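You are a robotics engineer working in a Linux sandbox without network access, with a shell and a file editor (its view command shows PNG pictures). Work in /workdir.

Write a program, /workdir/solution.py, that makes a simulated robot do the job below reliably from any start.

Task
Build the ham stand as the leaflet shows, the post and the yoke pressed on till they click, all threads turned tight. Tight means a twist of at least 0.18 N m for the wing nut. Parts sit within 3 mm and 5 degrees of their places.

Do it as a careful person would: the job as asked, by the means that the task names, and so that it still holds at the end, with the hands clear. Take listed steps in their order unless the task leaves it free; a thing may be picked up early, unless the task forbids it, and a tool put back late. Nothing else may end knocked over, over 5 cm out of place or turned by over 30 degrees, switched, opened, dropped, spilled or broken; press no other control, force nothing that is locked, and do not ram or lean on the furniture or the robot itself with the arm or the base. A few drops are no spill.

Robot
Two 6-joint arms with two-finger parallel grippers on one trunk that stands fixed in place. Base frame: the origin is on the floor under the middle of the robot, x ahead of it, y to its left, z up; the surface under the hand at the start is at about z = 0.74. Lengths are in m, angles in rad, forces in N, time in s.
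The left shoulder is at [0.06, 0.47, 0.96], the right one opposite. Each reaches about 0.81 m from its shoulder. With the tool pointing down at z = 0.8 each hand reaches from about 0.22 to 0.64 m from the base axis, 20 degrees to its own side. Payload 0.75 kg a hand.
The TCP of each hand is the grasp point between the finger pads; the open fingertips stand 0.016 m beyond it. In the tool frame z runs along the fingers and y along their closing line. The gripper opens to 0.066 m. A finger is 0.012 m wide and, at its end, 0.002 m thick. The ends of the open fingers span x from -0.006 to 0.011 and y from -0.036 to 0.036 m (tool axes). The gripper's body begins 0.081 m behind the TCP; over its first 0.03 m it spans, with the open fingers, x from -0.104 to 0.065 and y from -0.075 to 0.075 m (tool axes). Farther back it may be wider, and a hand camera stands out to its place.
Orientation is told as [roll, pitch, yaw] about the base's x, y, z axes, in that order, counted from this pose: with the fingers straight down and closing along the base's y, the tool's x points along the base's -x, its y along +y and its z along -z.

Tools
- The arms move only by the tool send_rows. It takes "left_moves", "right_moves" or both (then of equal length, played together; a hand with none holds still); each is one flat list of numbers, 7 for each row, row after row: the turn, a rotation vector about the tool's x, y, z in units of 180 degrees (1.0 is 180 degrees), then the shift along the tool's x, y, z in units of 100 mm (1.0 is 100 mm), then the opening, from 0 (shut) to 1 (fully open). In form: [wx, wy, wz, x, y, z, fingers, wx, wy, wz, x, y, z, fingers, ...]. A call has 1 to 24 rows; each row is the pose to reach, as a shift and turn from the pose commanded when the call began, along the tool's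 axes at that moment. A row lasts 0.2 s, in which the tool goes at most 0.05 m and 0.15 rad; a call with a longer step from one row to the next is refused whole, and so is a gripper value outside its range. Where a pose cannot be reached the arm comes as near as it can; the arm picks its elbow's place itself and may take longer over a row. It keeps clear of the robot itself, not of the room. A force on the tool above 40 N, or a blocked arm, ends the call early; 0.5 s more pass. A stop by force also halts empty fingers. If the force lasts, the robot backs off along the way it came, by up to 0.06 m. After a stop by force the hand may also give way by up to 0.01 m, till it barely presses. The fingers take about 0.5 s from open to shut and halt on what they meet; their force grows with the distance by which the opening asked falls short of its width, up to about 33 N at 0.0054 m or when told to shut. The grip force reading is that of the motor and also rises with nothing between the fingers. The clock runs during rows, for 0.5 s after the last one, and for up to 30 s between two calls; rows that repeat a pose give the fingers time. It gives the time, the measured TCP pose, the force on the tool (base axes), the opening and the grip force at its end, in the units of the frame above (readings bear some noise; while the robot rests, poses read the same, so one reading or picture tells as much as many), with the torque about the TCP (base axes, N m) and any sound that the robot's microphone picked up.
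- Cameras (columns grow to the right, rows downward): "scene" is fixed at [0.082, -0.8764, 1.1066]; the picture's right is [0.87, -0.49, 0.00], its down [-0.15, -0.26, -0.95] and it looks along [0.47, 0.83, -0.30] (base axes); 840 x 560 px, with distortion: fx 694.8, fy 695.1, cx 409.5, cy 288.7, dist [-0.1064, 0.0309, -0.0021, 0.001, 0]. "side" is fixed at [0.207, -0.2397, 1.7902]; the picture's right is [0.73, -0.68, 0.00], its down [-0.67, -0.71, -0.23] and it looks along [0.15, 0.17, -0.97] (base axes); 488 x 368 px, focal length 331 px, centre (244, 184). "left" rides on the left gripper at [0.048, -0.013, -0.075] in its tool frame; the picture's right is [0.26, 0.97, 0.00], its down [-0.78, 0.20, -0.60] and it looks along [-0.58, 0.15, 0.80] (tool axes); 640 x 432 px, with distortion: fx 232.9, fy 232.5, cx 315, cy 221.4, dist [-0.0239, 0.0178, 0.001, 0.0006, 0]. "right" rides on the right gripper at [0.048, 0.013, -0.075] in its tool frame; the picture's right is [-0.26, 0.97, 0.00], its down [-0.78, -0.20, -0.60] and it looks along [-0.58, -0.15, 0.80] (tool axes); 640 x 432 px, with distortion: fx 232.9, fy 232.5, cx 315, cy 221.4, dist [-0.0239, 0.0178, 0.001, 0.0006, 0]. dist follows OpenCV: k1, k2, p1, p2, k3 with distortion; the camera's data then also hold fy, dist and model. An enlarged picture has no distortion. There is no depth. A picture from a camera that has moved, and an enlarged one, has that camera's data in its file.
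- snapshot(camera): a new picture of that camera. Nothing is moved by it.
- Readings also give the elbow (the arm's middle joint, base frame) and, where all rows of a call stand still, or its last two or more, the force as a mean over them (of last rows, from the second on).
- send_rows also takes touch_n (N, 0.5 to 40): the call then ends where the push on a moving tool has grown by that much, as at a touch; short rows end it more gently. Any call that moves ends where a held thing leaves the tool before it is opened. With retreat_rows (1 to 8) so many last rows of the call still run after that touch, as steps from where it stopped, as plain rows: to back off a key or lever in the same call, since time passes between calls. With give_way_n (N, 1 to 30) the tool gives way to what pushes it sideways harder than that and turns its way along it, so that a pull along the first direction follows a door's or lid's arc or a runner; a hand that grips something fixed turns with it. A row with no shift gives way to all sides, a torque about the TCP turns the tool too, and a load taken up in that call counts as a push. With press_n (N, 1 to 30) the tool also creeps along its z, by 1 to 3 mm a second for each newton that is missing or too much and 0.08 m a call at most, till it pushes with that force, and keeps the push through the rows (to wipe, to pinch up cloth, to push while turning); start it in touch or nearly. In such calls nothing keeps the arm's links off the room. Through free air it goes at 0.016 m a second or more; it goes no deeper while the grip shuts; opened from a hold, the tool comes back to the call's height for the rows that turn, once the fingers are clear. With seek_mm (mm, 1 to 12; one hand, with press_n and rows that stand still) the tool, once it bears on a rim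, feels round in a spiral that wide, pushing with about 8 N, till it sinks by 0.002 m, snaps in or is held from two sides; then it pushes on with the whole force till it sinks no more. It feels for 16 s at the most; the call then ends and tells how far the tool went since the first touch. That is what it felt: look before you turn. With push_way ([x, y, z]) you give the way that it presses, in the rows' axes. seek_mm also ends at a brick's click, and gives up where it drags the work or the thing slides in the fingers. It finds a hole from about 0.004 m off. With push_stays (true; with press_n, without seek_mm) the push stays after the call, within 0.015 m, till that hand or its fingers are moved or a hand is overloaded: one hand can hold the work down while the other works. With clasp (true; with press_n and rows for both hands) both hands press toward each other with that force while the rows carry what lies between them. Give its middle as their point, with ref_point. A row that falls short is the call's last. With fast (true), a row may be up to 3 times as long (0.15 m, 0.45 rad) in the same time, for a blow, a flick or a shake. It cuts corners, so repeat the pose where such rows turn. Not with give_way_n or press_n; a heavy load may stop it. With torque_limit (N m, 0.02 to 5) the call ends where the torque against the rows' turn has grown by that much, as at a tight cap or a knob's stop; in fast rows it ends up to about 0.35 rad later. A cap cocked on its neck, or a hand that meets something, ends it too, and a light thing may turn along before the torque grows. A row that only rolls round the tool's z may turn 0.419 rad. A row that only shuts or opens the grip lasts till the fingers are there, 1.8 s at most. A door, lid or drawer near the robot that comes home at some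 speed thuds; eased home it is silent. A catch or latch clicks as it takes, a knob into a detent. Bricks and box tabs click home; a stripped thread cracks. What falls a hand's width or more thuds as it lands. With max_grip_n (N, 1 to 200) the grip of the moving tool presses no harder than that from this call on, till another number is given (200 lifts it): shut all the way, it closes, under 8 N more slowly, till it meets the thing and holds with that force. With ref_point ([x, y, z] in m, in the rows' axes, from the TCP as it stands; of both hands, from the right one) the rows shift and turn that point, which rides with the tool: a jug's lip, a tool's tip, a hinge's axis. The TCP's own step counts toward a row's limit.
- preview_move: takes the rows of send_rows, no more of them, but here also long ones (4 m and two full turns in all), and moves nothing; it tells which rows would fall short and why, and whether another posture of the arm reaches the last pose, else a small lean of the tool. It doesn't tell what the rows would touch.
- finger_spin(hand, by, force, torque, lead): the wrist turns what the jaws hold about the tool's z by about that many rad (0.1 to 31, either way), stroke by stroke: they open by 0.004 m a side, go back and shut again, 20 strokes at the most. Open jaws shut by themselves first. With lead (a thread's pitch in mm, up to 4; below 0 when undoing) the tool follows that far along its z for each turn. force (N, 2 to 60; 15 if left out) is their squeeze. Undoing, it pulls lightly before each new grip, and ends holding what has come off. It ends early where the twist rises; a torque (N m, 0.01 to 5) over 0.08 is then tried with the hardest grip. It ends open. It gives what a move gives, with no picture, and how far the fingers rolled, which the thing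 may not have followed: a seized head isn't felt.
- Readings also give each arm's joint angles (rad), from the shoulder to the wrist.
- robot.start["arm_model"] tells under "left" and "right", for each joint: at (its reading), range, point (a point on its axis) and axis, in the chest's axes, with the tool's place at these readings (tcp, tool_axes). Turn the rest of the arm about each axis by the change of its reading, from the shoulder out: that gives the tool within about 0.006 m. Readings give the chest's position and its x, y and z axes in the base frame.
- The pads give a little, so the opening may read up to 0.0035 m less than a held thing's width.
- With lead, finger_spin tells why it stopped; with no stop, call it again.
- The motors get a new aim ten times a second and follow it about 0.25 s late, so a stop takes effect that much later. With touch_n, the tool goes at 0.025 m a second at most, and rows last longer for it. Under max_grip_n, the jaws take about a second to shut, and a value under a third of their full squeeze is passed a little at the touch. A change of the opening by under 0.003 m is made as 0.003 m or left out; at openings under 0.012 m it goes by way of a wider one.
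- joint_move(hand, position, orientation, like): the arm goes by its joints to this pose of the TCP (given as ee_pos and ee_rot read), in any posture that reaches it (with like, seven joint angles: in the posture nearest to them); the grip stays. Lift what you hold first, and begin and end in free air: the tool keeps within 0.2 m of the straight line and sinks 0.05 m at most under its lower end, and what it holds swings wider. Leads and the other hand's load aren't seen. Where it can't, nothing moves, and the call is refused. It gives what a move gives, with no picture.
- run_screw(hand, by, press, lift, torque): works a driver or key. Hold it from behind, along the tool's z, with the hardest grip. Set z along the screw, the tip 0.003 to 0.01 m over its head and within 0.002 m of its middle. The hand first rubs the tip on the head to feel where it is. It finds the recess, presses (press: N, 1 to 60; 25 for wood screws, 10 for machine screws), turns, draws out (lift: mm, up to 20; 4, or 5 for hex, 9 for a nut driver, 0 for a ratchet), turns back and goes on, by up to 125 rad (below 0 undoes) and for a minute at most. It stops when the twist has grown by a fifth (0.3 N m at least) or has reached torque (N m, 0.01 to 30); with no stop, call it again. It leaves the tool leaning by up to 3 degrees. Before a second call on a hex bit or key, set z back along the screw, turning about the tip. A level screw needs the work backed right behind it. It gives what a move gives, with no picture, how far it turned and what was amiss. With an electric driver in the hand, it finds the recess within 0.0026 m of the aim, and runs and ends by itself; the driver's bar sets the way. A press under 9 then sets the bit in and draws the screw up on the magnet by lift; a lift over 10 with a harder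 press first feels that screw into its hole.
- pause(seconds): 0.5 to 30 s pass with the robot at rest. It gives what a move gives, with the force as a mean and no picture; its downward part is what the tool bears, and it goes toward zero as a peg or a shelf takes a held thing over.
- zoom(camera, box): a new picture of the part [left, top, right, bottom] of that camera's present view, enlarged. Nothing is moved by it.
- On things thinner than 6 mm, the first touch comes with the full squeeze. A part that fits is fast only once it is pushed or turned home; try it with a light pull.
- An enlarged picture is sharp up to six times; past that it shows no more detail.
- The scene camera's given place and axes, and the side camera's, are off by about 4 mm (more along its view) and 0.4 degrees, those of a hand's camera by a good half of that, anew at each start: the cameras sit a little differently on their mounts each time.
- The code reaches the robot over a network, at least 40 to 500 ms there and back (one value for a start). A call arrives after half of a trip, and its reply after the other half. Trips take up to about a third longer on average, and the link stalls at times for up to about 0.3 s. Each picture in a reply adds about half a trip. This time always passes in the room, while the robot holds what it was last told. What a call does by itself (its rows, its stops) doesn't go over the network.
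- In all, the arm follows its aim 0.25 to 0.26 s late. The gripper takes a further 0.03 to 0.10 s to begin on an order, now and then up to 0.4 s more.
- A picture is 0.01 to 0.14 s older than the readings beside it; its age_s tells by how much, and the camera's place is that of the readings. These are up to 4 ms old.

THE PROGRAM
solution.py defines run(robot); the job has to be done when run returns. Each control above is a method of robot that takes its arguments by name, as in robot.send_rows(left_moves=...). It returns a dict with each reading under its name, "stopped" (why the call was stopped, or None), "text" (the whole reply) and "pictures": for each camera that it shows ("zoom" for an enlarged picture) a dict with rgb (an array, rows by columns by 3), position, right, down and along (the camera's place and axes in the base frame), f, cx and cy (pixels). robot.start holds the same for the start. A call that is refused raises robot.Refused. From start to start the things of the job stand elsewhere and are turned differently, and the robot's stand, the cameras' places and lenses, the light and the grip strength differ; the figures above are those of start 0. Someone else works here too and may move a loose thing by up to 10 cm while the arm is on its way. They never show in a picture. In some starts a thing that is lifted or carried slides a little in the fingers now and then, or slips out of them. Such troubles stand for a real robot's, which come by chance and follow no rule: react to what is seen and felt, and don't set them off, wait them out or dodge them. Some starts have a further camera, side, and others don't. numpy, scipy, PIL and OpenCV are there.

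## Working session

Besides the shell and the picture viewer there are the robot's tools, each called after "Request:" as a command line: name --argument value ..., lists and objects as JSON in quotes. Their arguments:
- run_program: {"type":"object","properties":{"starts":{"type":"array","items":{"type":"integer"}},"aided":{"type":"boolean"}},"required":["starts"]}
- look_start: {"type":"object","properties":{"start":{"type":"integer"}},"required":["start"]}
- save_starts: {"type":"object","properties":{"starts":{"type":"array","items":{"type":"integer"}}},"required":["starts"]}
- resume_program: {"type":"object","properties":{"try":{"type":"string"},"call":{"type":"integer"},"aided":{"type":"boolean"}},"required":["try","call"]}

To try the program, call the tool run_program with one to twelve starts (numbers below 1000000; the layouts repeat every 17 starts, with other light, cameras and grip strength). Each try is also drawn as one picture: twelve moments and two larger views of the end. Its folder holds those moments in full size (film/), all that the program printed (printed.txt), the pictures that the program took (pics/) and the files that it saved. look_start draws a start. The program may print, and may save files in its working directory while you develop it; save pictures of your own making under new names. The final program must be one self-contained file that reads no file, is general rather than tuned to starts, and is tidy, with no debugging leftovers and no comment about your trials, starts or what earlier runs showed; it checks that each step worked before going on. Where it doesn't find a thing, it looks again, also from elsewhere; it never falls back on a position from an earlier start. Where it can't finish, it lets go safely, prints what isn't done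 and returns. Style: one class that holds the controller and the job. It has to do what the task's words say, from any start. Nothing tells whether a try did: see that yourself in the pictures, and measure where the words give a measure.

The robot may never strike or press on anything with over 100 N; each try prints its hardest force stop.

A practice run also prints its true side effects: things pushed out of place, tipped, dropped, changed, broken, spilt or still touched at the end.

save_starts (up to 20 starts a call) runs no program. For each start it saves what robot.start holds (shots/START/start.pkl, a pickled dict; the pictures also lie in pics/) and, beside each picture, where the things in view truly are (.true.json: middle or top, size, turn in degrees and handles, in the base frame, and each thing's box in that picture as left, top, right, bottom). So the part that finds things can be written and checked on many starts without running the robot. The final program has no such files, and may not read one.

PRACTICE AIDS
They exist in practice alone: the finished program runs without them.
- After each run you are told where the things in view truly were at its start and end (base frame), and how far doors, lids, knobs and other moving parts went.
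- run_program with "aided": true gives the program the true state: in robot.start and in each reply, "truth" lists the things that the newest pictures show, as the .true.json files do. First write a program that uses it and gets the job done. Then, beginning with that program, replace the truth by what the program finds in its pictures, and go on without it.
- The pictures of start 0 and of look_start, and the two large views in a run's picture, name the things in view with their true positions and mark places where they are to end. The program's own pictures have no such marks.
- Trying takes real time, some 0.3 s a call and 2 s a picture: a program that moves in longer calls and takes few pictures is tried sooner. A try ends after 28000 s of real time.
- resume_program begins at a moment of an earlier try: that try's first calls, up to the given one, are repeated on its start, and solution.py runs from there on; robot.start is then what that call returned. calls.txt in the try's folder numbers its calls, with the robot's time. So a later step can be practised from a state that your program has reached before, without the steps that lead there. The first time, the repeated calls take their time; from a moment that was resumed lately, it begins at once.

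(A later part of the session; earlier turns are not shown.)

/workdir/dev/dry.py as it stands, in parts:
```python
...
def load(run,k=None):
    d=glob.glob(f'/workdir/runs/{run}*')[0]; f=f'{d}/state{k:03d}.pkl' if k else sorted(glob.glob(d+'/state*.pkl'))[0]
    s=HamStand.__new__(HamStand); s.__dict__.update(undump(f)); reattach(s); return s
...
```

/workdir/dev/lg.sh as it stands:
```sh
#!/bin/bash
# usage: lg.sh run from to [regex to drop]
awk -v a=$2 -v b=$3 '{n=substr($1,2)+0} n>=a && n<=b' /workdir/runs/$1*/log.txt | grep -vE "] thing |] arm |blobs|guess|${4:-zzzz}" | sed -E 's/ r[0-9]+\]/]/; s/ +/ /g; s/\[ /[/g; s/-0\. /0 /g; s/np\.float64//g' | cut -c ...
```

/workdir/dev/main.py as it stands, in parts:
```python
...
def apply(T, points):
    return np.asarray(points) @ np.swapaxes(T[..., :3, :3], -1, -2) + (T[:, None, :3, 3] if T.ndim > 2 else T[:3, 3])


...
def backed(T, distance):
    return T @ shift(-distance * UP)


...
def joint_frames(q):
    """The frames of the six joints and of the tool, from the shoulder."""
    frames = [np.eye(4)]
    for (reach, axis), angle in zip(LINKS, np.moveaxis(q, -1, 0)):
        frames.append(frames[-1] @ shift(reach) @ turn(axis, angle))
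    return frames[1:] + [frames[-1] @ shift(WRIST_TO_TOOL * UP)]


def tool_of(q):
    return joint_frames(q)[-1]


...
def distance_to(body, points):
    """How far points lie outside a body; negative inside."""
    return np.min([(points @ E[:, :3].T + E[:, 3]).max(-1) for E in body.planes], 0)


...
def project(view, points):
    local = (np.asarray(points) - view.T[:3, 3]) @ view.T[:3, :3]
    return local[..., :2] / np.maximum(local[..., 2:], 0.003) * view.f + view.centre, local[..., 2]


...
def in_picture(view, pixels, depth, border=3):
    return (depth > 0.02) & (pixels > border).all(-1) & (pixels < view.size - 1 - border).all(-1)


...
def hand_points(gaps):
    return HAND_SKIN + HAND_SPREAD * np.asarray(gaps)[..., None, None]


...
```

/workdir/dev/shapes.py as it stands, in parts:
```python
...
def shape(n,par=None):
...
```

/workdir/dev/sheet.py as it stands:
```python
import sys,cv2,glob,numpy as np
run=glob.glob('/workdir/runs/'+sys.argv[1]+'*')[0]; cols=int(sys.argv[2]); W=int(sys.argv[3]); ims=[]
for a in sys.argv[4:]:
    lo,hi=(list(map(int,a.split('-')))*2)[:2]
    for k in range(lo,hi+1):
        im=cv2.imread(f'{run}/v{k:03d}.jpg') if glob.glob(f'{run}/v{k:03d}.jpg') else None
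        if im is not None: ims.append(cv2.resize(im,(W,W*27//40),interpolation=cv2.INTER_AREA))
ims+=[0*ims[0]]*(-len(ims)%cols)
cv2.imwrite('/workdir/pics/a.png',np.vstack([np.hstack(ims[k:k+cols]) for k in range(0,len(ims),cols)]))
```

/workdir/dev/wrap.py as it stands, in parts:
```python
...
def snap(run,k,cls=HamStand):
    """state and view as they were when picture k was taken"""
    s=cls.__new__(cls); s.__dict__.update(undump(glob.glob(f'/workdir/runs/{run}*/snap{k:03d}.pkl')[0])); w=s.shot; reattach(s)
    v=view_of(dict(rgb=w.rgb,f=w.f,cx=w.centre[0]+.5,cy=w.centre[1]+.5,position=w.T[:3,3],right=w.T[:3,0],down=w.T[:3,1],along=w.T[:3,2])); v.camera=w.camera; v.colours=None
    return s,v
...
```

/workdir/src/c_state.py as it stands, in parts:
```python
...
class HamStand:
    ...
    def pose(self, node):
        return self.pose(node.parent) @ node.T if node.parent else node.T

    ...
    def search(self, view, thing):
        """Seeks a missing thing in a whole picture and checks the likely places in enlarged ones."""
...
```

View /workdir/pics/a.png

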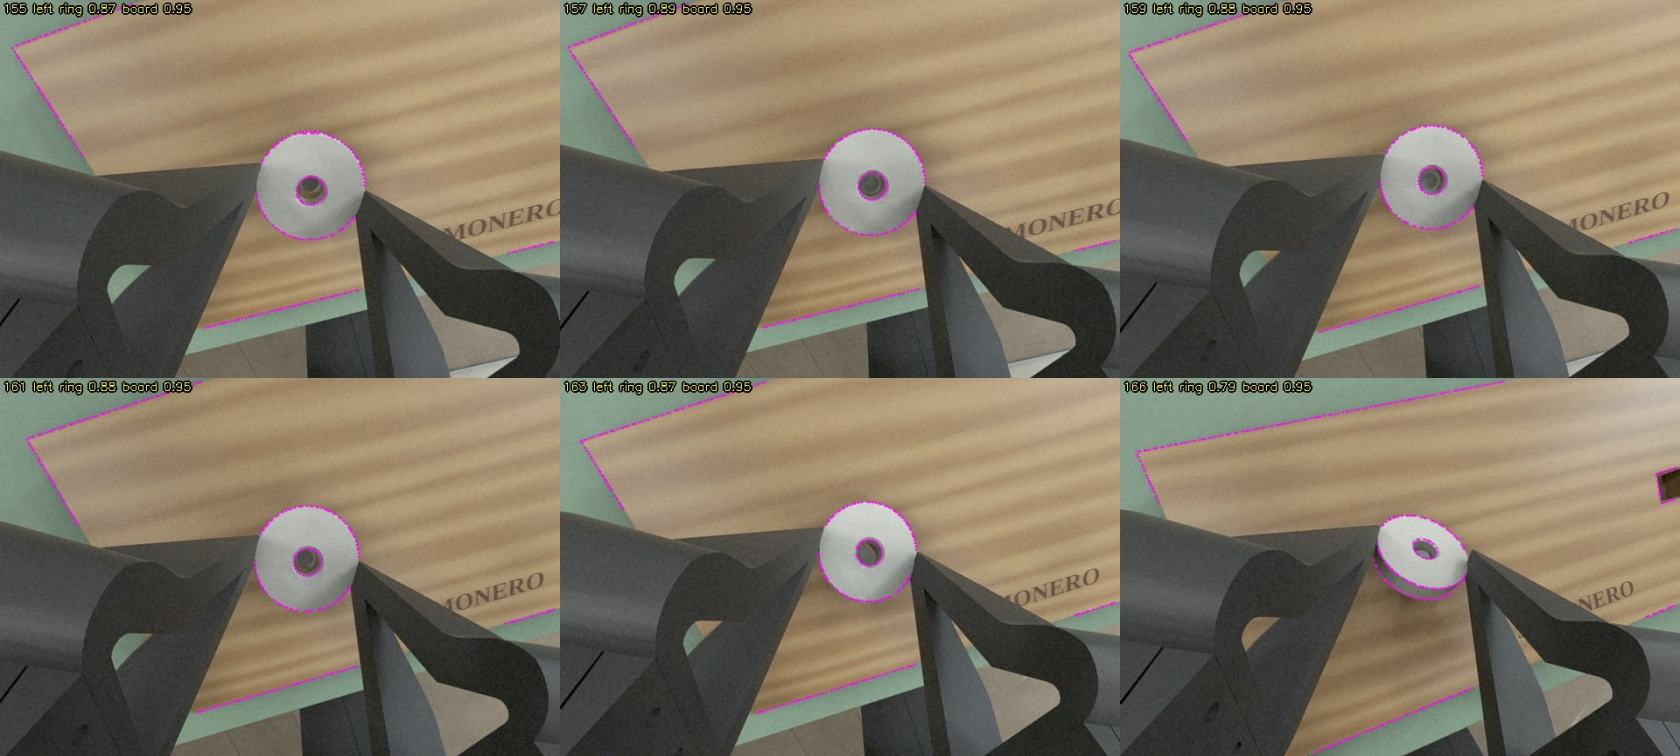

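```bash
cd /workdir; cat > dev/pk.py <<'E'
import glob,re,sys
for d in sorted(sum((glob.glob(f'/workdir/runs/{r}_*') for r in sys.argv[2:]),[])):
    cur=None; out=[]
    for l in open(d+'/log.txt'):
        m=re.search(r'> (\w+) (\w+)?(.*)',l)
        if m and '->' not in l:
            cur=m.group(2) if m.group(1)=='insert' else None
            if cur==sys.argv[1]: out.append('|'+m.group(3).strip()+' @'+l[1:l.index(' ')])
        if cur==sys.argv[1] and 'height_over' in l:
            v=[float(x) for x in l[l.rindex('[')+1:l.rindex(']')].split()]
            out.append('%.1f,%.1f,%.0f'%tuple(v[:3])+('T%.0f'%((v[3]**2+v[4]**2)**.5) if abs(v[3])+abs(v[4])>3 else ''))
    print(d[-3:],' '.join(out))
E
python3 dev/pk.py ring 028 030;  python3 dev/pk.py cradle 028 030
```

```text
119 |lean 30 @113 0.8,0.4,21 1.2,-0.0,20 1.3,0.3,21 0.5,0.5,19T4 0.6,0.5,20 0.1,0.5,19 0.4,0.5,19 3.7,1.1,22 |lean 30 @166 0.3,-0.6,13 -0.4,0.1,1
120 |lean 40 @117 -0.1,0.2,15 -0.0,0.3,1
122 |lean 20 @156 2.0,1.0,21 1.6,1.1,21 1.8,0.5,20 1.7,0.6,20 1.8,1.4,20 -0.3,-0.1,15 0.5,0.5,2 -0.0,-0.2,0
123 |lean 30 @95 1.6,0.5,20 2.0,0.7,20 0.5,-0.6,16 -1.0,-0.5,1
126 |lean 10 @228 1.3,0.9,20T5 0.4,0.4,15 0.3,0.2,1
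128 |lean 30 @124 -1.7,-0.4,20 -0.4,-0.8,20 -1.2,-1.0,20 -1.2,-0.9,21 0.0,0.5,16 0.2,-0.6,1
129 
130 |lean 10 @116 -0.0,1.5,20 -0.1,1.4,20 -0.1,0.2,15 -0.6,0.7,1
131 |lean 10 @147 -0.0,-0.5,18 0.8,0.1,1
132 |lean 0 @138 -0.8,0.4,16 0.3,0.5,1
133 |lean 0 @109 -0.9,-0.0,16 0.4,-0.2,1
134 |lean 0 @100 -0.2,0.3,18 -0.3,-0.6,11 -0.1,0.2,3 -0.5,-0.2,1
136 |lean 20 @131 1.7,0.8,19T11 -4.4,-0.9,19T3 1.2,0.9,21T9 2.1,-0.5,21 3.4,1.7,21 2.5,0.9,22 4.4,1.1,21 |lean 20 @179 2.9,-0.4,22 2.8,-0.5,21 3.8,0.0,21 3.4,2.0,21 -2.7,0.2,19T11 -4.5,-2.1,16 -0.8,-0.8,1
137 |lean 30 @124 0.3,0.3,14 0.3,0.2,1
138 |lean 30 @125 0.0,0.8,14T3 0.4,0.9,3 0.7,2.0,4 0.3,0.4,1
139 |lean 20 @171 1.0,0.7,19 0.5,-0.2,15T6 -0.2,-0.5,2
140 |lean 0 @123 -0.1,0.7,19 -0.5,-0.8,11 -0.8,0.6,4 -0.5,0.0,1
142 |lean 20 @174 1.0,0.8,19T3 1.2,0.8,19 -0.5,0.1,14 0.5,0.5,0
144 |lean 10 @145 0.6,-0.1,20T4 1.1,0.5,19 1.2,0.5,18T13 0.4,0.3,16T38 |lean 10 @170 |lean 10 @178 |lean 10 @182 |lean 10 @186 |lean 10 @190
145 
146 |lean 0 @170 0.9,1.3,21 0.5,0.8,20 0.4,0.5,20T4 1.1,0.3,20 0.5,0.3,20T10 0.5,0.3,20T8 -0.5,-0.7,15 -0.4,-0.6,1
148 |lean 10 @176 -3.4,4.0,22 -4.0,3.3,22 -2.9,3.0,22 -2.6,4.1,22 -4.9,3.9,22 -3.3,3.4,22 |lean 10 @226 0.2,0.1,14 -0.5,0.2,2 -0.5,0.3,1
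150 |lean 0 @122 0.1,0.3,16 -0.2,0.6,2 0.4,0.9,1
151 |lean 0 @117 0.8,-0.6,16 0.7,0.1,1
119 |lean 40 @194 1.1,0.7,10 1.2,0.7,10 0.6,0.5,7 0.8,0.4,0
120 |lean 30 @147 0.4,0.2,9 -0.5,0.1,0
122 |lean 30 @217 -0.6,0.1,6 -0.1,-0.1,0
123 |lean 40 @129 -0.6,-0.6,6 -0.5,0.2,0
126 |lean 20 @262 0.6,0.8,9 -0.4,1.1,0
128 |lean 0 @192 -0.5,0.2,5 -0.0,-0.5,1
129 
130 |lean 0 @152 0.3,-0.2,6 0.0,-0.3,0
131 |lean 0 @176 -0.2,-0.1,5 -0.5,-0.3,1
132 |lean 10 @165 -0.1,0.3,6 0.2,0.0,0
133 |lean 0 @135 0.2,-0.1,6 0.1,0.3,0
134 |lean 0 @133 -0.3,-0.5,3 -0.5,-0.8,0
136 |lean 10 @277 0.6,-1.1,3 0.8,0.0,-0
137 |lean 40 @169 -0.5,-0.3,6 -0.7,0.1,0
138 |lean 40 @160 0.2,-0.0,6 0.7,-0.3,-0
139 |lean 20 @202 -0.5,-0.4,4 -0.4,-0.1,1
140 |lean 0 @155 -0.3,0.1,7 -0.2,-0.3,2 0.3,1.1,2 0.2,1.1,4 |lean 0 @178 0.3,-0.6,5 -0.2,-0.2,0
142 |lean 30 @214 2.1,0.6,12 -0.2,0.2,4 -0.6,0.6,1
144 
145 
146 |lean 0 @223 0.1,-0.2,7 0.8,0.5,2 0.5,0.8,1
148 |lean 0 @257 -0.3,-0.4,6 -0.0,0.5,1
150 |lean 0 @154 0.1,0.2,5 0.7,-0.1,2 0.7,1.0,0
151 |lean 0 @145 -0.5,-0.0,7 -0.3,-0.1,1
```

```bash
cd /workdir; dev/lg.sh 030_start148 176 200 "follow|doubt|set_fingers|!!" 130 | head -24;  dev/lg.sh 030_start136 340 384 "doubt|set_fingers|!!|trim" 130 | grep -v "follow" | tail -32; python3 dev/sheet.py 030_start148 3 500 186-190 230-236
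```

```text
[176 410s] v176 left ring 0.76 n 149 d [-0.3 0. 0 -0.2 -1.5 0. ] m2 1 
[176 410s] > insert ring lean 10
[178 415s] v178 left ring 0.79 n 144 d [0. 0. 0. -0.1 -0.2 0 ] m2 0 
[179 415s] v179 left board 0.95 n 230 d [0.2 0.1 -0.2 0. 0. 0 ] m2 0 
[180 415s] v180 left ring 0.79 n 150 d [0. 0. 0. 0 0 0.] m2 0 
[180 415s] v180 left board 0.95 n 268 d [0. 0 0 0. 0. -0.] m2 0 
[182 420s] v182 left ring 0.74 n 143 d [0. 0 0. -0.1 0 0. ] m2 0 
[182 420s] v182 left board 0.95 n 270 d [-0.6 -0.5 -0.1 0 0. -0.1] m2 3 
[183 423s] trim [-2.6 -2.6 -6.4 0.1 0.2 -0.5] -> [-1.7 -1.3 -2.8 0.6 -0.6 -0.6] [4. 9. -4. -16. -2. 9.]
[184 423s] v184 left ring 0.78 n 132 d [0. 0. 0. -0.1 0 0. ] m2 0 
[184 423s] v184 left board 0.95 n 274 d [0.9 0.3 0.5 0 -0.1 0.1] m2 4 
[185 426s] trim [-0.9 -1. -2.3 0.6 -0.6 -0.6] -> [-3.9 -3.6 -2.9 -0.2 0. -0.5] [0. 2. -5. 18. 5. -6.]
[186 428s] trim [-3.9 -3.6 -11.9 -0.2 0. -0.5] -> [-4.7 -2.2 -6.4 -0.1 0 -0.6] [0. 14. -7. -2. -7. -1.]
[187 428s] v187 left ring 0.80 n 126 d [0. 0 0 0 0 0.] m2 0 
[187 428s] v187 left board 0.95 n 260 d [0.1 -0.1 -0.3 0 0. 0 ] m2 1 
[187 428s] height_over [-3.4 4. 21.7 0 0.1 0.6]
[188 432s] trim [-4.7 -2.3 3.3 -0.1 0. -0.6] -> [-5.9 -1.1 -5.1 0.2 0.3 -0.6] [0. -14. -5. 0. 11. 0.]
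[189 432s] v189 left ring 0.80 n 138 d [0. 0 0 -0.1 0 0. ] m2 0 
[189 432s] v189 left board 0.60 0.95 n 264 d [1.7 -0.2 0.3 0 -0.1 -0.1] m2 1 MOVED
[190 435s] trim [-4.2 -1.4 -5.8 0.3 0.3 -0.7] -> [-4.1 -2.1 -4.3 0. 0.1 -0.5] [0. 5. -3. 2. 3. 3.]
[191 435s] v191 left ring 0.77 n 136 d [0. 0. 0 0 -0.1 0 ] m2 0 
[191 435s] v191 left board 0.95 n 252 d [-1.5 0.6 -0.2 0.1 0.1 0.1] m2 7 
[192 438s] trim [-5.7 -1.5 -4.4 0.1 0.3 -0.4] -> [-3.4 -2.4 -1.3 0.1 0. -0.9] [0. 0. 12. -4. -8. -7.]
[193 441s] trim [-3.4 -2.4 -10.3 0.1 0. -0.9] -> [-4.2 -2.9 -6.8 -0.2 0. -0.7] [0. 9. -4. 4. -2. 2.]
[343 642s] v343 right board 1.00 n 74 d [0 -0.3 -0.2 0 0. 0 ] m2 2 
[343 642s] height_over [-0.4 0.7 1.4 -0.3 -0.1 -0.6]
[344 645s] push 16 N: left [1. 1. 0.5 0.1 -0.3 -0.2] F [-7.9, -0.4, 22.0]
[346 646s] v346 right post 0.61 0.67 n 346 d [0. 0. 0.1 -0.2 0.2 -0.1] m2 1 
[346 646s] v346 right board 0.99 n 74 d [-0.2 0.3 0.4 0.1 0. 0. ] m2 2 
[346 646s] height_over [-0.8 0.6 0.7 -0.2 0 -0.2]
[349 652s] > press_home post
[352 661s] v352 right post 0.59 0.58 n 441 d [-0.3 0.1 0.2 -0.1 -0.6 0.5] m2 0 
[352 661s] v352 right board 1.00 n 371 d [0.7 0.2 0.4 0. -0.1 0. ] m2 1 
[354 664s] v354 right post 0.62 0.62 n 398 d [-0.3 0.2 0 0 0.1 0. ] m2 0 
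[354 664s] v354 right board 1.00 n 346 d [0 -0.1 0 0 0 0. ] m2 0 
[356 668s] v356 right post 0.59 0.61 n 348 d [0.2 0.2 0.1 0. 0 0 ] m2 0 
[357 670s] push 3 N: left [2.2 0.6 3. 0.3 -0.6 0 ] F [0.3, 0.4, 9.5]
[358 671s] press 14 N: F [0.8, -0.3, 12.2] z 940.9
[359 673s] press 20 N: F [-1.2, -0.9, 16.9] z 940.9
[360 674s] press 26 N: F [0.5, -0.4, 20.9] z 939.4
[362 678s] centre 0.0
[362 678s] set_fast ('post', array([0., 0., 0., 0., -0., 0.]))
[362 678s] > pick brace right g8 seat 0 goal [0.42 -0.22 0.79] lean 30
[364 688s] TROUBLE a move was stopped: stopped in row 7 (right hand): the force on the tool passed its limit at 49 N (the readings
[366 690s] > pick brace right g8 seat 0 goal [0.42 -0.22 0.79] lean 30
[367 695s] TROUBLE a move was stopped: stopped in row 10 (right hand): the force on the tool passed its limit at 49 N (the reading
[369 697s] > pick brace right g8 seat 0 goal [0.42 -0.22 0.79] lean 30
[370 702s] TROUBLE a move was stopped: stopped in row 5 (right hand): the force on the tool passed its limit at 51 N (the readings
[372 704s] > pick brace right g8 seat 0 goal [0.42 -0.22 0.79] lean 30
[373 708s] TROUBLE a move was stopped: stopped in row 7 (right hand): the force on the tool passed its limit at 52 N (the readings
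[375 710s] > pick brace right g8 seat 0 goal [0.42 -0.22 0.79] lean 30
[377 715s] v377 right brace 0.88 n 295 d [-0.9 -0.9 -0.6 -0.1 0.1 0 ] m2 1 
[379 718s] v379 right brace 0.86 n 307 d [-0.6 0.3 0.3 0. 0. 0.1] m2 2 
[381 721s] v381 right brace 0.84 n 316 d [0.3 0. -0.1 0. 0 0 ] m2 0 
[384 726s] v384 right brace 0.87 n 302 d [0.7 -0.3 -0.4 0. 0 1. ] m2 4 
[384 726s] > set_down brace
```

View /workdir/pics/a.png

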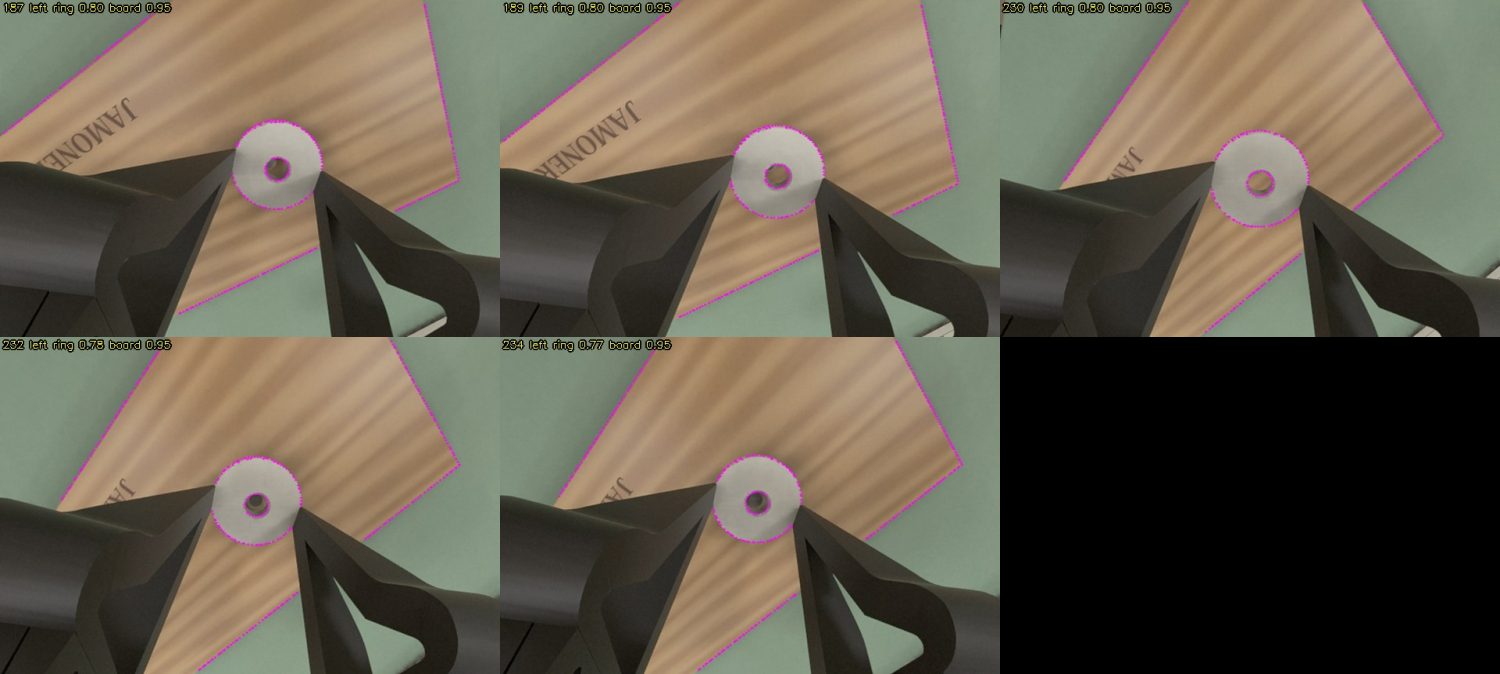

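```bash
cd /workdir; dev/lg.sh 030_start148 60 200 "doubt|set_fingers|trim| v[0-9]+ " 150 | grep -E "left|!!|>" | cut -c1-120 | head -50; dev/lg.sh 030_start136 361 376 "doubt|set_fingers|trim| v[0-9]+ |TROUBLE" 150;  cat > dev/x4.py <<'E'
from dry import *
run,lo,hi=sys.argv[1],int(sys.argv[2]),int(sys.argv[3]); s=load(run,int(sys.argv[4]))
f=open(glob.glob('/workdir/runs/'+run+'*')[0]+'/moves.pkl','rb')
while True:
    try: m=pickle.load(f)
    except EOFError: break
    if lo<=m['n']<=hi:
        a=[x for x in s.arms if x.name==m['arm']][0]; P=lambda q:(s.pose(a.parent)@tool_of(q[:6]+a.slip))[:3,3].round(3)
        print(m['n'],m['arm'],m['caller'],m['F'],m['M'],'q0',m['q0'],'end',m['q'],P(m['q']))
        last=None
        for r in m['rows']:
            if last is None or abs(r-last).max()>.02: print('   ',r,P(r))
            last=r
E
cd dev; python3 x4.py 030_start136 363 367 362
```

```text
[60 134s] > find yoke
[62 134s] > pick yoke right g1 seat 0 goal [0.52 -0.13 0.76] lean 0
[71 164s] > set_down yoke
[80 180s] > slide [0.55 0.04 0.77] -> [0.55 -0.02 0.77]
[82 199s] follow left miss [0.5 4.5 -7.6 0.4 4.8 -0.2] mm [0.9 0. -0.2] F [-1.5, 0.8, -0.8]
[84 202s] follow left miss [-0.5 1.7 -2.5 1.7 0.2 0. ] mm [0.5 -0.2 -0.2] F [1.6, -0.7, -1.6]
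[86 206s] follow left miss [-0.8 -0.7 2.7 -1.8 4.1 0 ] mm [-1.7 -0.1 -0.4] F [-8.5, 3.7, -0.5]
[88 208s] follow left miss [0. 0. -1.4 -0.1 0.3 1.7] mm [0.4 -0.2 0.4] F [3.1, -1.5, -1.1]
[91 214s] follow left miss [35.6 8.9 -3. 11.8 9. 1.4] mm [7.9 20.5 -4.1] F [2.7, 4.1, -2.1]
[94 220s] follow left miss [1.4 3.2 -3.1 0.5 1.9 -0.4] mm [0.5 0.7 -0.9] F [-3.7, 1.5, -1.8]
[95 220s] > pick cradle left g6 seat 0 goal [0.38 0.38 0.74] lean 10
[96 236s] follow left miss [-0.6 0.2 -1.3 2.9 0.4 -1.7] mm [0.5 -0.1 0.3] F [0.5, -1.0, -0.3]
[98 239s] follow left miss [-4. 0.1 2.7 3. 2. -2.4] mm [-1.7 -0.1 -0.5] F [-1.9, 1.2, -0.4]
[100 242s] follow left miss [0.1 1.3 0.2 -0.9 5.5 8. ] mm [-1.1 0.9 -0.4] F [-3.4, 2.1, -1.6]
[103 246s] follow left miss [-0.1 4.3 -1.4 -0.7 2.8 -3.5] mm [-0.6 0.3 -1.3] F [-0.5, -0.5, -2.1]
[104 246s] > set_down cradle
[105 252s] follow left miss [-4.4 1.6 1.2 1.6 -1.2 -3.3] mm [-0.9 -1. -0.8] F [-1.5, -0.3, -1.6]
[108 256s] follow left miss [-2.2 1.3 3. 1.5 -0.1 -3.1] mm [-1.6 -0.1 -0.9] F [-0.3, -0.1, -2.4]
[109 259s] follow left miss [-2.2 -5.2 -4.5 -2.7 15.7 3.3] mm [-0.4 -1.2 3. ] F [-3.2, 0.3, 5.3]
[112 264s] follow left miss [-4.2 0.6 -0.1 -1.2 0.5 -1.2] mm [-0.6 -1.6 -0.2] F [-1.2, -0.1, -0.7]
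[113 264s] > pick post left g60 seat 0 goal [0.6 0.39 0.75] lean 10
[114 280s] follow left miss [-5.5 4.1 -8.2 0.2 5.6 1.3] mm [-2.2 -2. 0.1] F [0.3, -1.8, -0.8]
[116 283s] follow left miss [-0.1 0.3 -4.2 -3.1 6. 5.4] mm [-0.5 -0.3 1. ] F [-5.0, 9.2, -1.0]
[118 287s] follow left miss [0.2 0.7 -5.5 -2.5 4.6 4. ] mm [0. -0.7 1.1] F [0.2, -0.4, 0.0]
[120 289s] follow left miss [0. 0. -1.7 3.6 -1.7 -5. ] mm [1. -0.4 0.5] F [0.0, 1.3, -1.1]
[123 294s] follow left miss [-0.1 3.8 -4.4 -1.9 -1.1 -1.5] mm [0.1 -1. -0.9] F [0.3, -1.2, -2.0]
[124 294s] > set_down post
[126 305s] follow left miss [4.1 -0.3 3.7 1.3 -0.8 1.2] mm [-1. 2.4 -0.9] F [-4.0, 0.5, -1.2]
[129 309s] follow left miss [-0.4 5. -2.9 3.7 -4. -4.5] mm [0.7 0.5 -2. ] F [9.2, 1.1, -4.0]
[130 312s] follow left miss [-0.3 -4. -2.6 0.6 4.3 -0.9] mm [0.8 -0.1 2.9] F [-2.9, -0.6, 0.9]
[133 317s] follow left miss [-0.8 0 1.9 0.6 2. 0.6] mm [-1. -0.4 -0.5] F [-3.1, 0.0, -1.3]
[134 317s] > slide [0.55 0. 0.77] -> [0.34 -0.08 0.77]
[135 327s] follow left miss [-2.4 2.4 -12.3 0.6 7.9 5.1] mm [0.9 -1.8 2.2] F [5.4, -3.2, -0.1]
[137 330s] follow left miss [-1.8 4. -5.5 1. 3.7 1. ] mm [-0.1 -0.9 -0.7] F [1.6, -0.8, -1.5]
[139 334s] follow left miss [-0.6 4.2 -6.9 1.8 4.5 0.2] mm [0.5 -0.2 -0.4] F [2.3, -0.6, -1.7]
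[154 364s] !! send_rows None {'right hand out of reach, approached as far as the arm can': "row 2 (row 2: the arm would 
[154 365s] follow left miss [22.6 19.5 -13.3 2.2 5.6 5.2] mm [8.1 7.8 -6.1] F [11.7, -8.7, -8.4]
[159 373s] follow left miss [2.3 -7.9 -1.3 3.2 -2.7 -0.1] mm [2.5 0 4.2] F [4.8, -5.2, -0.4]
[161 373s] !! send_rows None {'right hand out of reach, approached as far as the arm can': "row 3 (row 3: the arm would 
[162 375s] > pick ring left g6 seat 1 goal [0.41 0.15 0.77] lean 10
[165 394s] follow left miss [7.5 -6.2 -5.9 -4.7 5.3 3.6] mm [2.9 0. 3.1] F [2.7, -0.7, -1.5]
[167 397s] follow left miss [9.1 -6.4 -2.7 -3.6 3.9 -1.1] mm [2.6 1. 2.5] F [0.0, 0.5, -0.6]
[169 400s] follow left miss [10.2 -6. -2.2 -3. 7.6 0.9] mm [2.1 1.7 2.4] F [0.0, 1.7, -2.8]
[171 403s] follow left miss [10.8 -8.6 -1. -3.5 3.6 -0.6] mm [2.8 1.5 2.9] F [1.8, -0.5, -1.2]
[173 406s] follow left miss [9.7 -5.3 0. 1.6 4.7 -1.5] mm [1.8 2.5 1.7] F [-1.5, 1.3, -1.3]
[175 410s] follow left miss [1.8 -8.2 -1.3 -2.3 1.8 -1.6] mm [1.5 -0.7 2.8] F [1.8, -1.4, -1.9]
[176 410s] > insert ring lean 10
[177 415s] follow left miss [8.4 -2.5 -10. 2. 6.8 -5.3] mm [4.5 1.9 3.9] F [4.0, -4.2, -0.7]
[181 420s] follow left miss [5.5 -5.5 -1.5 1.6 5.3 -1.9] mm [2.2 2. 3.3] F [-1.5, 0.2, -1.6]
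[183 423s] follow left miss [4. -3.2 -4. 0.1 6.9 -2.8] mm [1.6 1.2 2.8] F [-0.7, -2.1, -1.5]
[362 678s] follow right miss [-0.6 -1.4 3.1 -0.1 3.4 0.2] mm [-1.2 -0.9 -0.3] F [-5.7, -4.3, -3.2]
[362 678s] centre 0.0
[362 678s] set_fast ('post', array([0., 0., 0., 0., -0., 0.]))
[362 678s] > pick brace right g8 seat 0 goal [0.42 -0.22 0.79] lean 30
[364 686s] !! send_rows stopped in row 7 (right hand): the force on the tool passed its limit at 49 N (the readings are from after the stop); the comm
[365 688s] !! joint_move None {'stops so far': '1, the hardest at 49 N'} stops so far: 1, the hardest at 49 N
[366 689s] !! joint_move None {'stops so far': '1, the hardest at 49 N'} stops so far: 1, the hardest at 49 N
[366 690s] > pick brace right g8 seat 0 goal [0.42 -0.22 0.79] lean 30
[367 690s] !! send_rows stopped in row 10 (right hand): the force on the tool passed its limit at 49 N (the readings are from after the stop); the com
[368 695s] !! joint_move None {'stops so far': '2, the hardest at 49 N'} stops so far: 2, the hardest at 49 N
[369 696s] !! joint_move None {'stops so far': '2, the hardest at 49 N'} stops so far: 2, the hardest at 49 N
[369 697s] > pick brace right g8 seat 0 goal [0.42 -0.22 0.79] lean 30
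[370 697s] !! send_rows stopped in row 5 (right hand): the force on the tool passed its limit at 51 N (the readings are from after the stop); the comm
[371 702s] !! joint_move None {'stops so far': '3, the hardest at 51 N'} stops so far: 3, the hardest at 51 N
[372 702s] !! joint_move None {'stops so far': '3, the hardest at 51 N'} stops so far: 3, the hardest at 51 N
[372 704s] > pick brace right g8 seat 0 goal [0.42 -0.22 0.79] lean 30
[373 704s] !! send_rows stopped in row 7 (right hand): the force on the tool passed its limit at 52 N (the readings are from after the stop); the comm
[374 708s] !! joint_move None {'stops so far': '4, the hardest at 52 N'} stops so far: 4, the hardest at 52 N
[375 709s] !! joint_move None {'stops so far': '4, the hardest at 52 N'} stops so far: 4, the hardest at 52 N
[375 710s] > pick brace right g8 seat 0 goal [0.42 -0.22 0.79] lean 30
[376 710s] !! send_rows None {'stops so far': '4, the hardest at 52 N'} stops so far: 4, the hardest at 52 N
[376 715s] follow right miss [3. 2. 2. 2.8 1.4 -3.7] mm [-2.1 0.6 -0.9] F [-2.5, -1.1, -1.1]
import 1.0642929077148438 {'ring': 10, 'cradle': 36, 'post': 85, 'brace': 165, 'yoke': 66, 'bar': 68, 'nut': 47} [240, 59]
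364 right follow [-4.5, -1.3, -0.8] [0.03, -0.05, -0.14] q0 [ 0.42  0.36  1.3   0.06  1.48 -1.56] end [0.58 0.39 1.82 0.65 1.07 1.03] [ 0.34 -0.16  0.86]
    [ 0.42  0.34  1.29  0.06  1.48 -1.56  1.  ] [ 0.48 -0.27  1.01]
    [0.58 0.3  1.78 0.62 1.2  1.1  1.  ] [ 0.33 -0.16  0.91]
    [0.58 0.38 1.81 0.64 1.13 1.04 1.  ] [ 0.33 -0.17  0.87]
    [0.58 0.44 1.83 0.67 1.06 0.99 1.  ] [ 0.33 -0.17  0.84]
    [0.58 0.51 1.84 0.69 1.   0.94 1.  ] [ 0.33 -0.17  0.81]
367 right follow [-4.7, -2.3, 1.7] [-0.39, -0.65, -0.47] q0 [0.58 0.39 1.82 0.65 1.07 1.03] end [0.58 0.39 1.82 0.65 1.09 1.06] [ 0.33 -0.16  0.86]
    [0.58 0.36 1.8  0.65 1.08 1.04 1.  ] [ 0.34 -0.15  0.88]
    [0.58 0.32 1.78 0.64 1.12 1.07 1.  ] [ 0.34 -0.15  0.9 ]
    [0.58 0.29 1.76 0.63 1.17 1.11 1.  ] [ 0.34 -0.16  0.92]
    [0.57 0.33 1.78 0.62 1.21 1.09 1.  ] [ 0.33 -0.17  0.9 ]
    [0.57 0.38 1.81 0.64 1.13 1.04 1.  ] [ 0.33 -0.17  0.87]
    [0.57 0.44 1.83 0.67 1.06 0.99 1.  ] [ 0.33 -0.17  0.84]
    [0.57 0.51 1.84 0.69 1.   0.94 1.  ] [ 0.33 -0.17  0.81]
```

```bash
cd /workdir; grep "out of reach" runs/030_start148/log.txt | cut -c1-420 | head -2; grep -c "out of reach" runs/0{28,30}*/log.txt | grep -v ":0"; ls runs/030_start136/film runs/030_start136/pics | head -30; cd dev; python3 x4.py 030_start136 373 376 362;  python3 x4.py 030_start148 153 154 134 | grep -A6 "right follow"
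```

```text
[154 364s r702]   !! send_rows None {'right hand out of reach, approached as far as the arm can': "row 2 (row 2: the arm would meet the robot's body; short by 0.005 m and 0.0 rad)"} right hand out of reach, approached as far as the arm can: row 2 (row 2: the arm would meet the robot's body; short by 0.005 m and 0.0 rad)
[161 373s r716]   !! send_rows None {'right hand out of reach, approached as far as the arm can': "row 3 (row 3: the arm would meet the robot's body; short by 0.004 m and 0.0 rad)"} right hand out of reach, approached as far as the arm can: row 3 (row 3: the arm would meet the robot's body; short by 0.004 m and 0.0 rad)
runs/030_start136/log.txt:7
runs/030_start148/log.txt:2
runs/030_start136/film:
00_0s.png
01_30s.png
02_95s.png
03_148s.png
04_212s.png
05_299s.png
06_469s.png
07_665s.png
08_822s.png
09_968s.png
10_1194s.png
11_1378s.png

runs/030_start136/pics:
000_left.json
000_left.png
000_right.json
000_right.png
000_scene.json
000_scene.png
000_side.json
000_side.png
005_scene.json
005_scene.png
006_zoom.json
006_zoom.png
008_zoom.json
008_zoom.png
009_zoom.json
import 0.8218138217926025 {'ring': 10, 'cradle': 36, 'post': 85, 'brace': 165, 'yoke': 66, 'bar': 68, 'nut': 47} [240, 59]
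373 right follow [-0.4, 0.3, -5.2] [0.1, -0.09, -0.02] q0 [0.58 0.39 1.82 0.66 1.06 1.07] end [0.58 0.41 1.83 0.66 1.07 1.03] [ 0.33 -0.16  0.85]
    [0.58 0.37 1.81 0.66 1.06 1.07 1.  ] [ 0.34 -0.15  0.87]
    [0.57 0.42 1.83 0.65 1.09 1.01 1.  ] [ 0.33 -0.17  0.85]
    [0.57 0.46 1.84 0.67 1.04 0.97 1.  ] [ 0.33 -0.17  0.83]
    [0.57 0.51 1.84 0.69 1.   0.94 1.  ] [ 0.33 -0.17  0.81]
376 right follow [-2.5, -1.1, -1.1] [0.03, -0.11, -0.1] q0 [0.58 0.4  1.83 0.66 1.07 1.03] end [0.57 0.52 1.85 0.69 1.   0.94] [ 0.33 -0.17  0.81]
    [0.58 0.39 1.82 0.66 1.07 1.03 1.  ] [ 0.34 -0.16  0.86]
    [0.57 0.51 1.84 0.69 1.   0.94 1.  ] [ 0.33 -0.17  0.81]
154 right follow [3.2, 10.5, -3.9] [0.27, 0.02, 0.42] q0 [ 0.9   1.08  0.92 -0.78  0.82 -1.76] end [ 1.22  0.69  1.76 -0.99  0.88 -0.92] [ 0.34 -0.1   0.77]
    [ 0.9   1.04  0.91 -0.79  0.82 -1.75  0.  ] [ 0.55 -0.02  0.8 ]
    [ 0.91  1.01  0.97 -0.82  0.81 -1.71  0.  ] [ 0.54 -0.03  0.8 ]
    [ 0.92  0.99  1.03 -0.84  0.8  -1.66  0.  ] [ 0.53 -0.03  0.8 ]
    [ 0.93  0.96  1.08 -0.86  0.8  -1.61  0.  ] [ 0.52 -0.03  0.8 ]
    [ 0.94  0.94  1.13 -0.88  0.79 -1.57  0.  ] [ 0.51 -0.03  0.8 ]
    [ 0.95  0.92  1.18 -0.9   0.79 -1.53  0.  ] [ 0.51 -0.04  0.8 ]
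```

```bash
cd /workdir/dev; grep "out of reach" ../runs/030_start136/log.txt | cut -c1-190 | head -7; cat > x3.py <<'E'
from dry import *
s0=load('030_start136',362)
for k in (364,367,370,373):
    s=load('030_start136',k); a=s.arms[1]; T=s.pose(a.tool); post=s.things[3]
    F=s.pose(a.parent)@joint_frames(a.q+a.slip)[2]; U=s.pose(a.parent)@joint_frames(a.q+a.slip)[1]
    top=apply(s.pose(post),np.array([[0,0,.155]]))
    print(k,'tool',T[:3,3],'axis',T[:3,2],'x',T[:3,0],'post top',top,'in tool',apply(inv(T),top)*1e3,'in forearm',apply(inv(F),top)*1e3,'wrist',backed(T,.2)[:3,3])
    for t in s.things:
        for nm,P in (('hand',apply(T,hand_points(a.gap))),('fore',apply(F,FOREARM_SKIN))):
            d=distance_to(t.model,apply(inv(s.pose(t)),P))
            if d.min()<.05: print('   ',t.name,nm,round(d.min()*1e3,1), apply(inv(T),P[d.argmin()]).round(3))
    print('   left',s.pose(s.arms[0].tool)[:3,3])
E
python3 x3.py; dev=1; ./lg.sh 030_start136 376 400 "doubt|set_fingers|trim|follow" 130 | grep board;  python3 - <<'E'
import cv2,numpy as np
a=cv2.imread('/workdir/runs/030_start136/film/07_665s.png'); b=cv2.imread('/workdir/runs/030_start136/v377.jpg'); h=a.shape[0]
cv2.imwrite('/workdir/pics/a.png',np.hstack([a,cv2.resize(b,(int(b.shape[1]*h/b.shape[0]),h))]))
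E
```

```text
[225 401s r794]   !! send_rows None {'left hand out of reach, approached as far as the arm can': 'row 20 (row 20: joint 4 at its end (1 is at the shoulder); short by 0.019 m and 0.14 rad)'} 
[228 410s r797]   !! send_rows None {'left hand out of reach, approached as far as the arm can': 'row 1 (row 1: joint 4 at its end (1 is at the shoulder); short by 0.017 m and 0.105 rad)'} l
[229 411s r798]   !! send_rows None {'left hand out of reach, approached as far as the arm can': 'row 3 (row 3: joint 4 at its end (1 is at the shoulder); short by 0.015 m and 0.105 rad)'} l
[231 413s r800]   !! send_rows None {'left hand out of reach, approached as far as the arm can': 'row 1 (row 1: joint 4 at its end (1 is at the shoulder); short by 0.017 m and 0.105 rad)'} l
[232 414s r801]   !! send_rows None {'left hand out of reach, approached as far as the arm can': 'row 1 (row 1: joint 4 at its end (1 is at the shoulder); short by 0.006 m and 0.07 rad)'} le
[235 417s r805]   !! send_rows None {'left hand out of reach, approached as far as the arm can': 'row 1 (row 1: joint 4 at its end (1 is at the shoulder); short by 0.017 m and 0.087 rad)'} l
[236 418s r810]   !! send_rows None {'left hand out of reach, approached as far as the arm can': 'row 20 (row 20: joint 4 at its end (1 is at the shoulder); short by 0.003 m and 0.052 rad)'}
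import 0.7866959571838379 {'ring': 10, 'cradle': 36, 'post': 85, 'brace': 165, 'yoke': 66, 'bar': 68, 'nut': 47} [240, 59]
364 tool [ 0.34 -0.16  0.86] axis [-0.32  0.37 -0.87] x [-0.64  0.6   0.49] post top [[ 0.48 -0.27  0.92]] in tool [[-129.01   22.67 -140.36]] in forearm [[ 64.43 -77.64 403.63]] wrist [ 0.4  -0.23  1.04]
    post hand 8.2 [-0.1   0.01 -0.11]
   left [0.3  0.42 1.03]
367 tool [ 0.33 -0.16  0.86] axis [-0.34  0.36 -0.87] x [-0.62  0.61  0.49] post top [[ 0.48 -0.27  0.92]] in tool [[-127.61   26.83 -139.75]] in forearm [[ 65.38 -75.36 404.36]] wrist [ 0.4  -0.24  1.04]
    post hand 9.7 [-0.1   0.01 -0.11]
   left [0.3  0.42 1.03]
370 tool [ 0.34 -0.16  0.86] axis [-0.31  0.38 -0.87] x [-0.61  0.62  0.49] post top [[ 0.48 -0.27  0.92]] in tool [[-127.86   27.15 -139.01]] in forearm [[ 64.7  -76.73 404.61]] wrist [ 0.4  -0.23  1.04]
    post hand 9.1 [-0.1   0.01 -0.11]
   left [0.3  0.42 1.03]
373 tool [ 0.33 -0.16  0.85] axis [-0.34  0.36 -0.87] x [-0.63  0.6   0.49] post top [[ 0.48 -0.27  0.92]] in tool [[-123.68   26.92 -149.96]] in forearm [[ 52.9  -76.28 400.63]] wrist [ 0.4  -0.24  1.03]
    post hand 10.7 [-0.1   0.01 -0.11]
   left [0.3  0.42 1.03]
[388 734s] v388 right board 0.79 n 409 d [-0.7 2. 0.2 -0.1 0. 0.4] m2 3 
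```

View /workdir/pics/a.png

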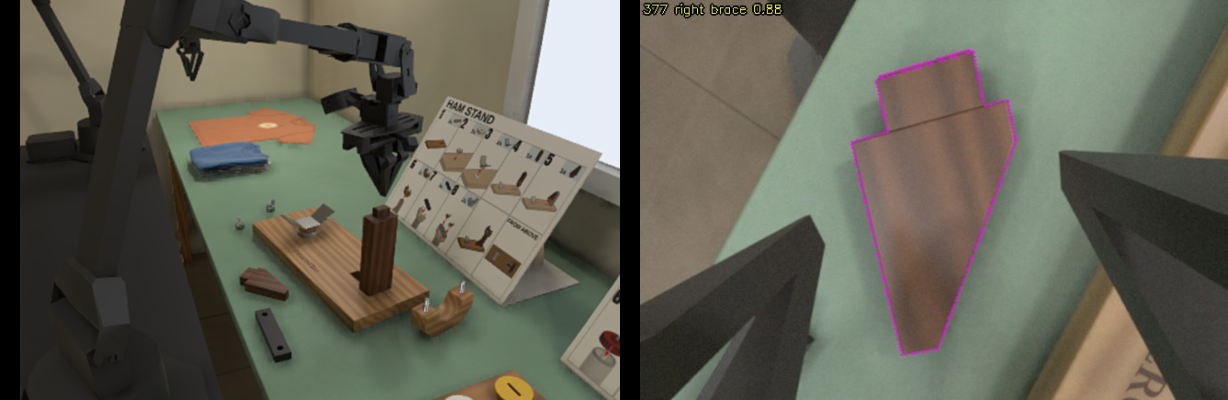

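```bash
cd /workdir/dev; grep -n "scene" ../runs/030_start14[56]/log.txt | awk '{print $1,$4,$5,$6}' | head -5; ls ../runs/030_start14[56]/pics/*scene.png | wc -l; cat > x5.py <<'E'
from dry import *
ims=[]
for d in sorted(glob.glob('/workdir/runs/030_start*')):
    for f in sorted(glob.glob(d+'/pics/*_scene.png'))[1:]:
        k=int(f.split('/')[-1][:3])
        if not os.path.exists(d+'/snap%03d.pkl'%k) or k<20: continue
        s,v=snap(d.split('/')[-1],k)
        for a in s.arms:
            T=s.pose(a.tool); px,dep=project(v,apply(T,np.array([[0,0,0],[0,0,-.2],[-.11,0,-.11]])))
            if in_picture(v,px,dep,30).all(): print(d[-3:],k,a.name,dep.round(2),'side-on',round(abs(T[:3,1]@v.T[:3,2]),2))
E
python3 x5.py
```

```text
../runs/030_start145/log.txt:10:[5 v5 scene board
../runs/030_start145/log.txt:247:[53 v53 scene board
../runs/030_start145/log.txt:248:[53 v53 scene ring
../runs/030_start145/log.txt:249:[53 v53 scene cradle
../runs/030_start145/log.txt:257:[54 v54 scene post
18
import 0.869563102722168 {'ring': 10, 'cradle': 36, 'post': 85, 'brace': 165, 'yoke': 66, 'bar': 68, 'nut': 47} [240, 59]
```

```bash
cd /workdir/dev; ./lg.sh 030_start136 214 246 "doubt|set_fingers|!!" 130 | cut -c1-125 | head -40; python3 x4.py 030_start136 225 225 362 | cut -c1-150 | head -14; python3 - <<'E'
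import pickle,glob,numpy as np
s=pickle.load(open(glob.glob('/workdir/shots/*/start.pkl')[0],'rb'))
m=s['arm_model']['left']
for j in (m['joints'] if 'joints' in m else m): print(j)
E
```

```text
[214 387s] follow left miss [1. -6.1 -0.5 2.8 4.6 -1.6] mm [0.9 0.2 3.5] F [-1.1, 1.7, 0.9]
[214 387s] trim [-0.4 0.1 -9.2 -0.7 -0.6 0. ] -> [-0.9 -0.3 -3.6 0 0 0. ] [1. 6. 18. 16. -39. -16.]
[215 387s] v215 left ring 0.13 0.59 n 148 d [-0.4 0.5 0.1 7.7 7.9 0.8] m2 1 MOVED
[215 387s] v215 left board 0.84 n 200 d [-0.4 -0.2 0.2 0.1 0 -0.1] m2 3 
[215 387s] height_over [-2.7 0.2 18.6 -6.7 8.7 0.9]
[216 390s] follow left miss [13. 0.8 -1.7 -8.9 -8.2 6.9] mm [7.2 3.7 1.4] F [3.5, -3.4, -1.9]
[216 390s] trim [0.8 -2.5 -6.8 -7.6 -7.9 -0.9] -> [3.5 -2.2 -4.5 0.7 -2.6 1.9] [13. -27. 171. 120. -321. -96.]
[217 390s] v217 left ring 0.78 n 148 d [-0.1 0.1 -0.2 -0.3 -0.4 0.6] m2 1 
[217 390s] v217 left board 0.71 n 152 d [-0.9 -0.6 0.2 -0.1 0.1 0. ] m2 3 
[217 390s] height_over [-4.5 -2.1 16.4 -2.2 -0.5 -1.3]
[218 393s] push 3 N: left [-4.1 -2.6 0.6 -0.2 1.1 -1.1] F [-3.3, 3.9, 8.2]
[220 395s] v220 left ring 0.48 0.55 n 134 d [-0.2 0.2 0.2 0.1 0.1 -0.1] m2 2 
[220 395s] v220 left board 0.64 0.82 n 127 d [-5.9 -3.3 -0.5 0.2 -0.2 -1.3] m2 3 MOVED
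[220 395s] height_over [-0.8 -0.8 0.8 -1.6 0.1 0 ]
[223 401s] follow left miss [-3.4 2.5 -0.3 -3187.6 -95.2 3184.5] mm [-1.1 -0.7 -1.2] F [2.4, -2.9, -3.5]
[223 401s] centre 0.0
[223 401s] set_fast False
[224 401s] v224 left board 0.90 n 262 d [1.1 1.5 1.3 0.2 -0.3 1.4] m2 7 
[224 401s] v224 left ring 0.60 0.61 n 160 d [-0.3 -0.5 0.3 -0.1 -0.2 0. ] m2 3 
[224 401s] set_fast ('ring', array([0.3, -0.3, 0.2, -0.1, -0.2, 180. ]))
[224 401s] > pick cradle left g5 seat 0 goal [0.3 -0.02 0.74] lean 0
[226 410s] follow left miss [-42.3 25.5 -18.8 -2946.9 -1521.1 2967.3] mm [17.2 3.4 -5.2] F [1.6, -0.9, -0.6]
[227 410s] v227 left cradle 0.91 n 315 d [1.7 -0.7 0 -0.2 -0.3 0. ] m2 1 
[229 413s] follow left miss [-64.8 -63.7 -24.5 -2942.9 -1194.7 2932.3] mm [46.4 -27.6 36.1] F [4.0, -1.4, 0.3]
[230 413s] v230 left cradle 0.87 n 200 d [-0.3 0.4 -0.2 0. 0.1 0 ] m2 1 
[233 417s] follow left miss [-110.4 -117. -23.7 -2927.3 -1122.7 2890.3] mm [38.8 -45.5 56.4] F [4.0, -0.6, -4.6]
[234 417s] v234 left cradle 0.76 n 252 d [-0.1 -0.5 -0.4 -0.1 0 0 ] m2 2 
[237 425s] follow left miss [-69.4 -43.3 -41.4 108.6 94. -125.5] mm [30.3 -35.4 27.6] F [1.3, -0.4, -0.9]
[237 425s] trim [-65.6 57.3 -41.2 4.8 18.6 2. ] -> [-29.7 44.7 -32.4 2.1 13.7 0.9] [-13. 22. 38. -13. -39. -20.]
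[238 425s] v238 left cradle 0.74 n 399 d [0.9 -0.4 0.8 -0.1 -0.1 0 ] m2 3 
[240 432s] follow left miss [-78.2 -47.6 -38. 112.5 92.5 -132.3] mm [28.4 -37.4 28.1] F [0.2, -1.6, -0.9]
[240 432s] trim [-28.6 44.3 -31.8 2. 13.6 1. ] -> [-30.6 46.3 -25.8 1.1 12.5 0.9] [-2. 35. -38. -1. -28. 0.]
[241 434s] TROUBLE the fingers missed the cradle [('step', 1824), ('mount', 1765), ('carry', 1730), ('pick', 1441)]
[245 443s] follow left miss [-1.5 -0.9 2.6 4.1 -1.3 -2.2] mm [-0.6 0.2 -0.3] F [0.5, 1.2, -1.2]
[246 444s] > pick cradle left g6 seat 0 goal [0.42 0. 0.77] lean 10
import 0.8187127113342285 {'ring': 10, 'cradle': 36, 'post': 85, 'brace': 165, 'yoke': 66, 'bar': 68, 'nut': 47} [240, 59]
at
range
point
axis
slides
tcp
tool_axes
```

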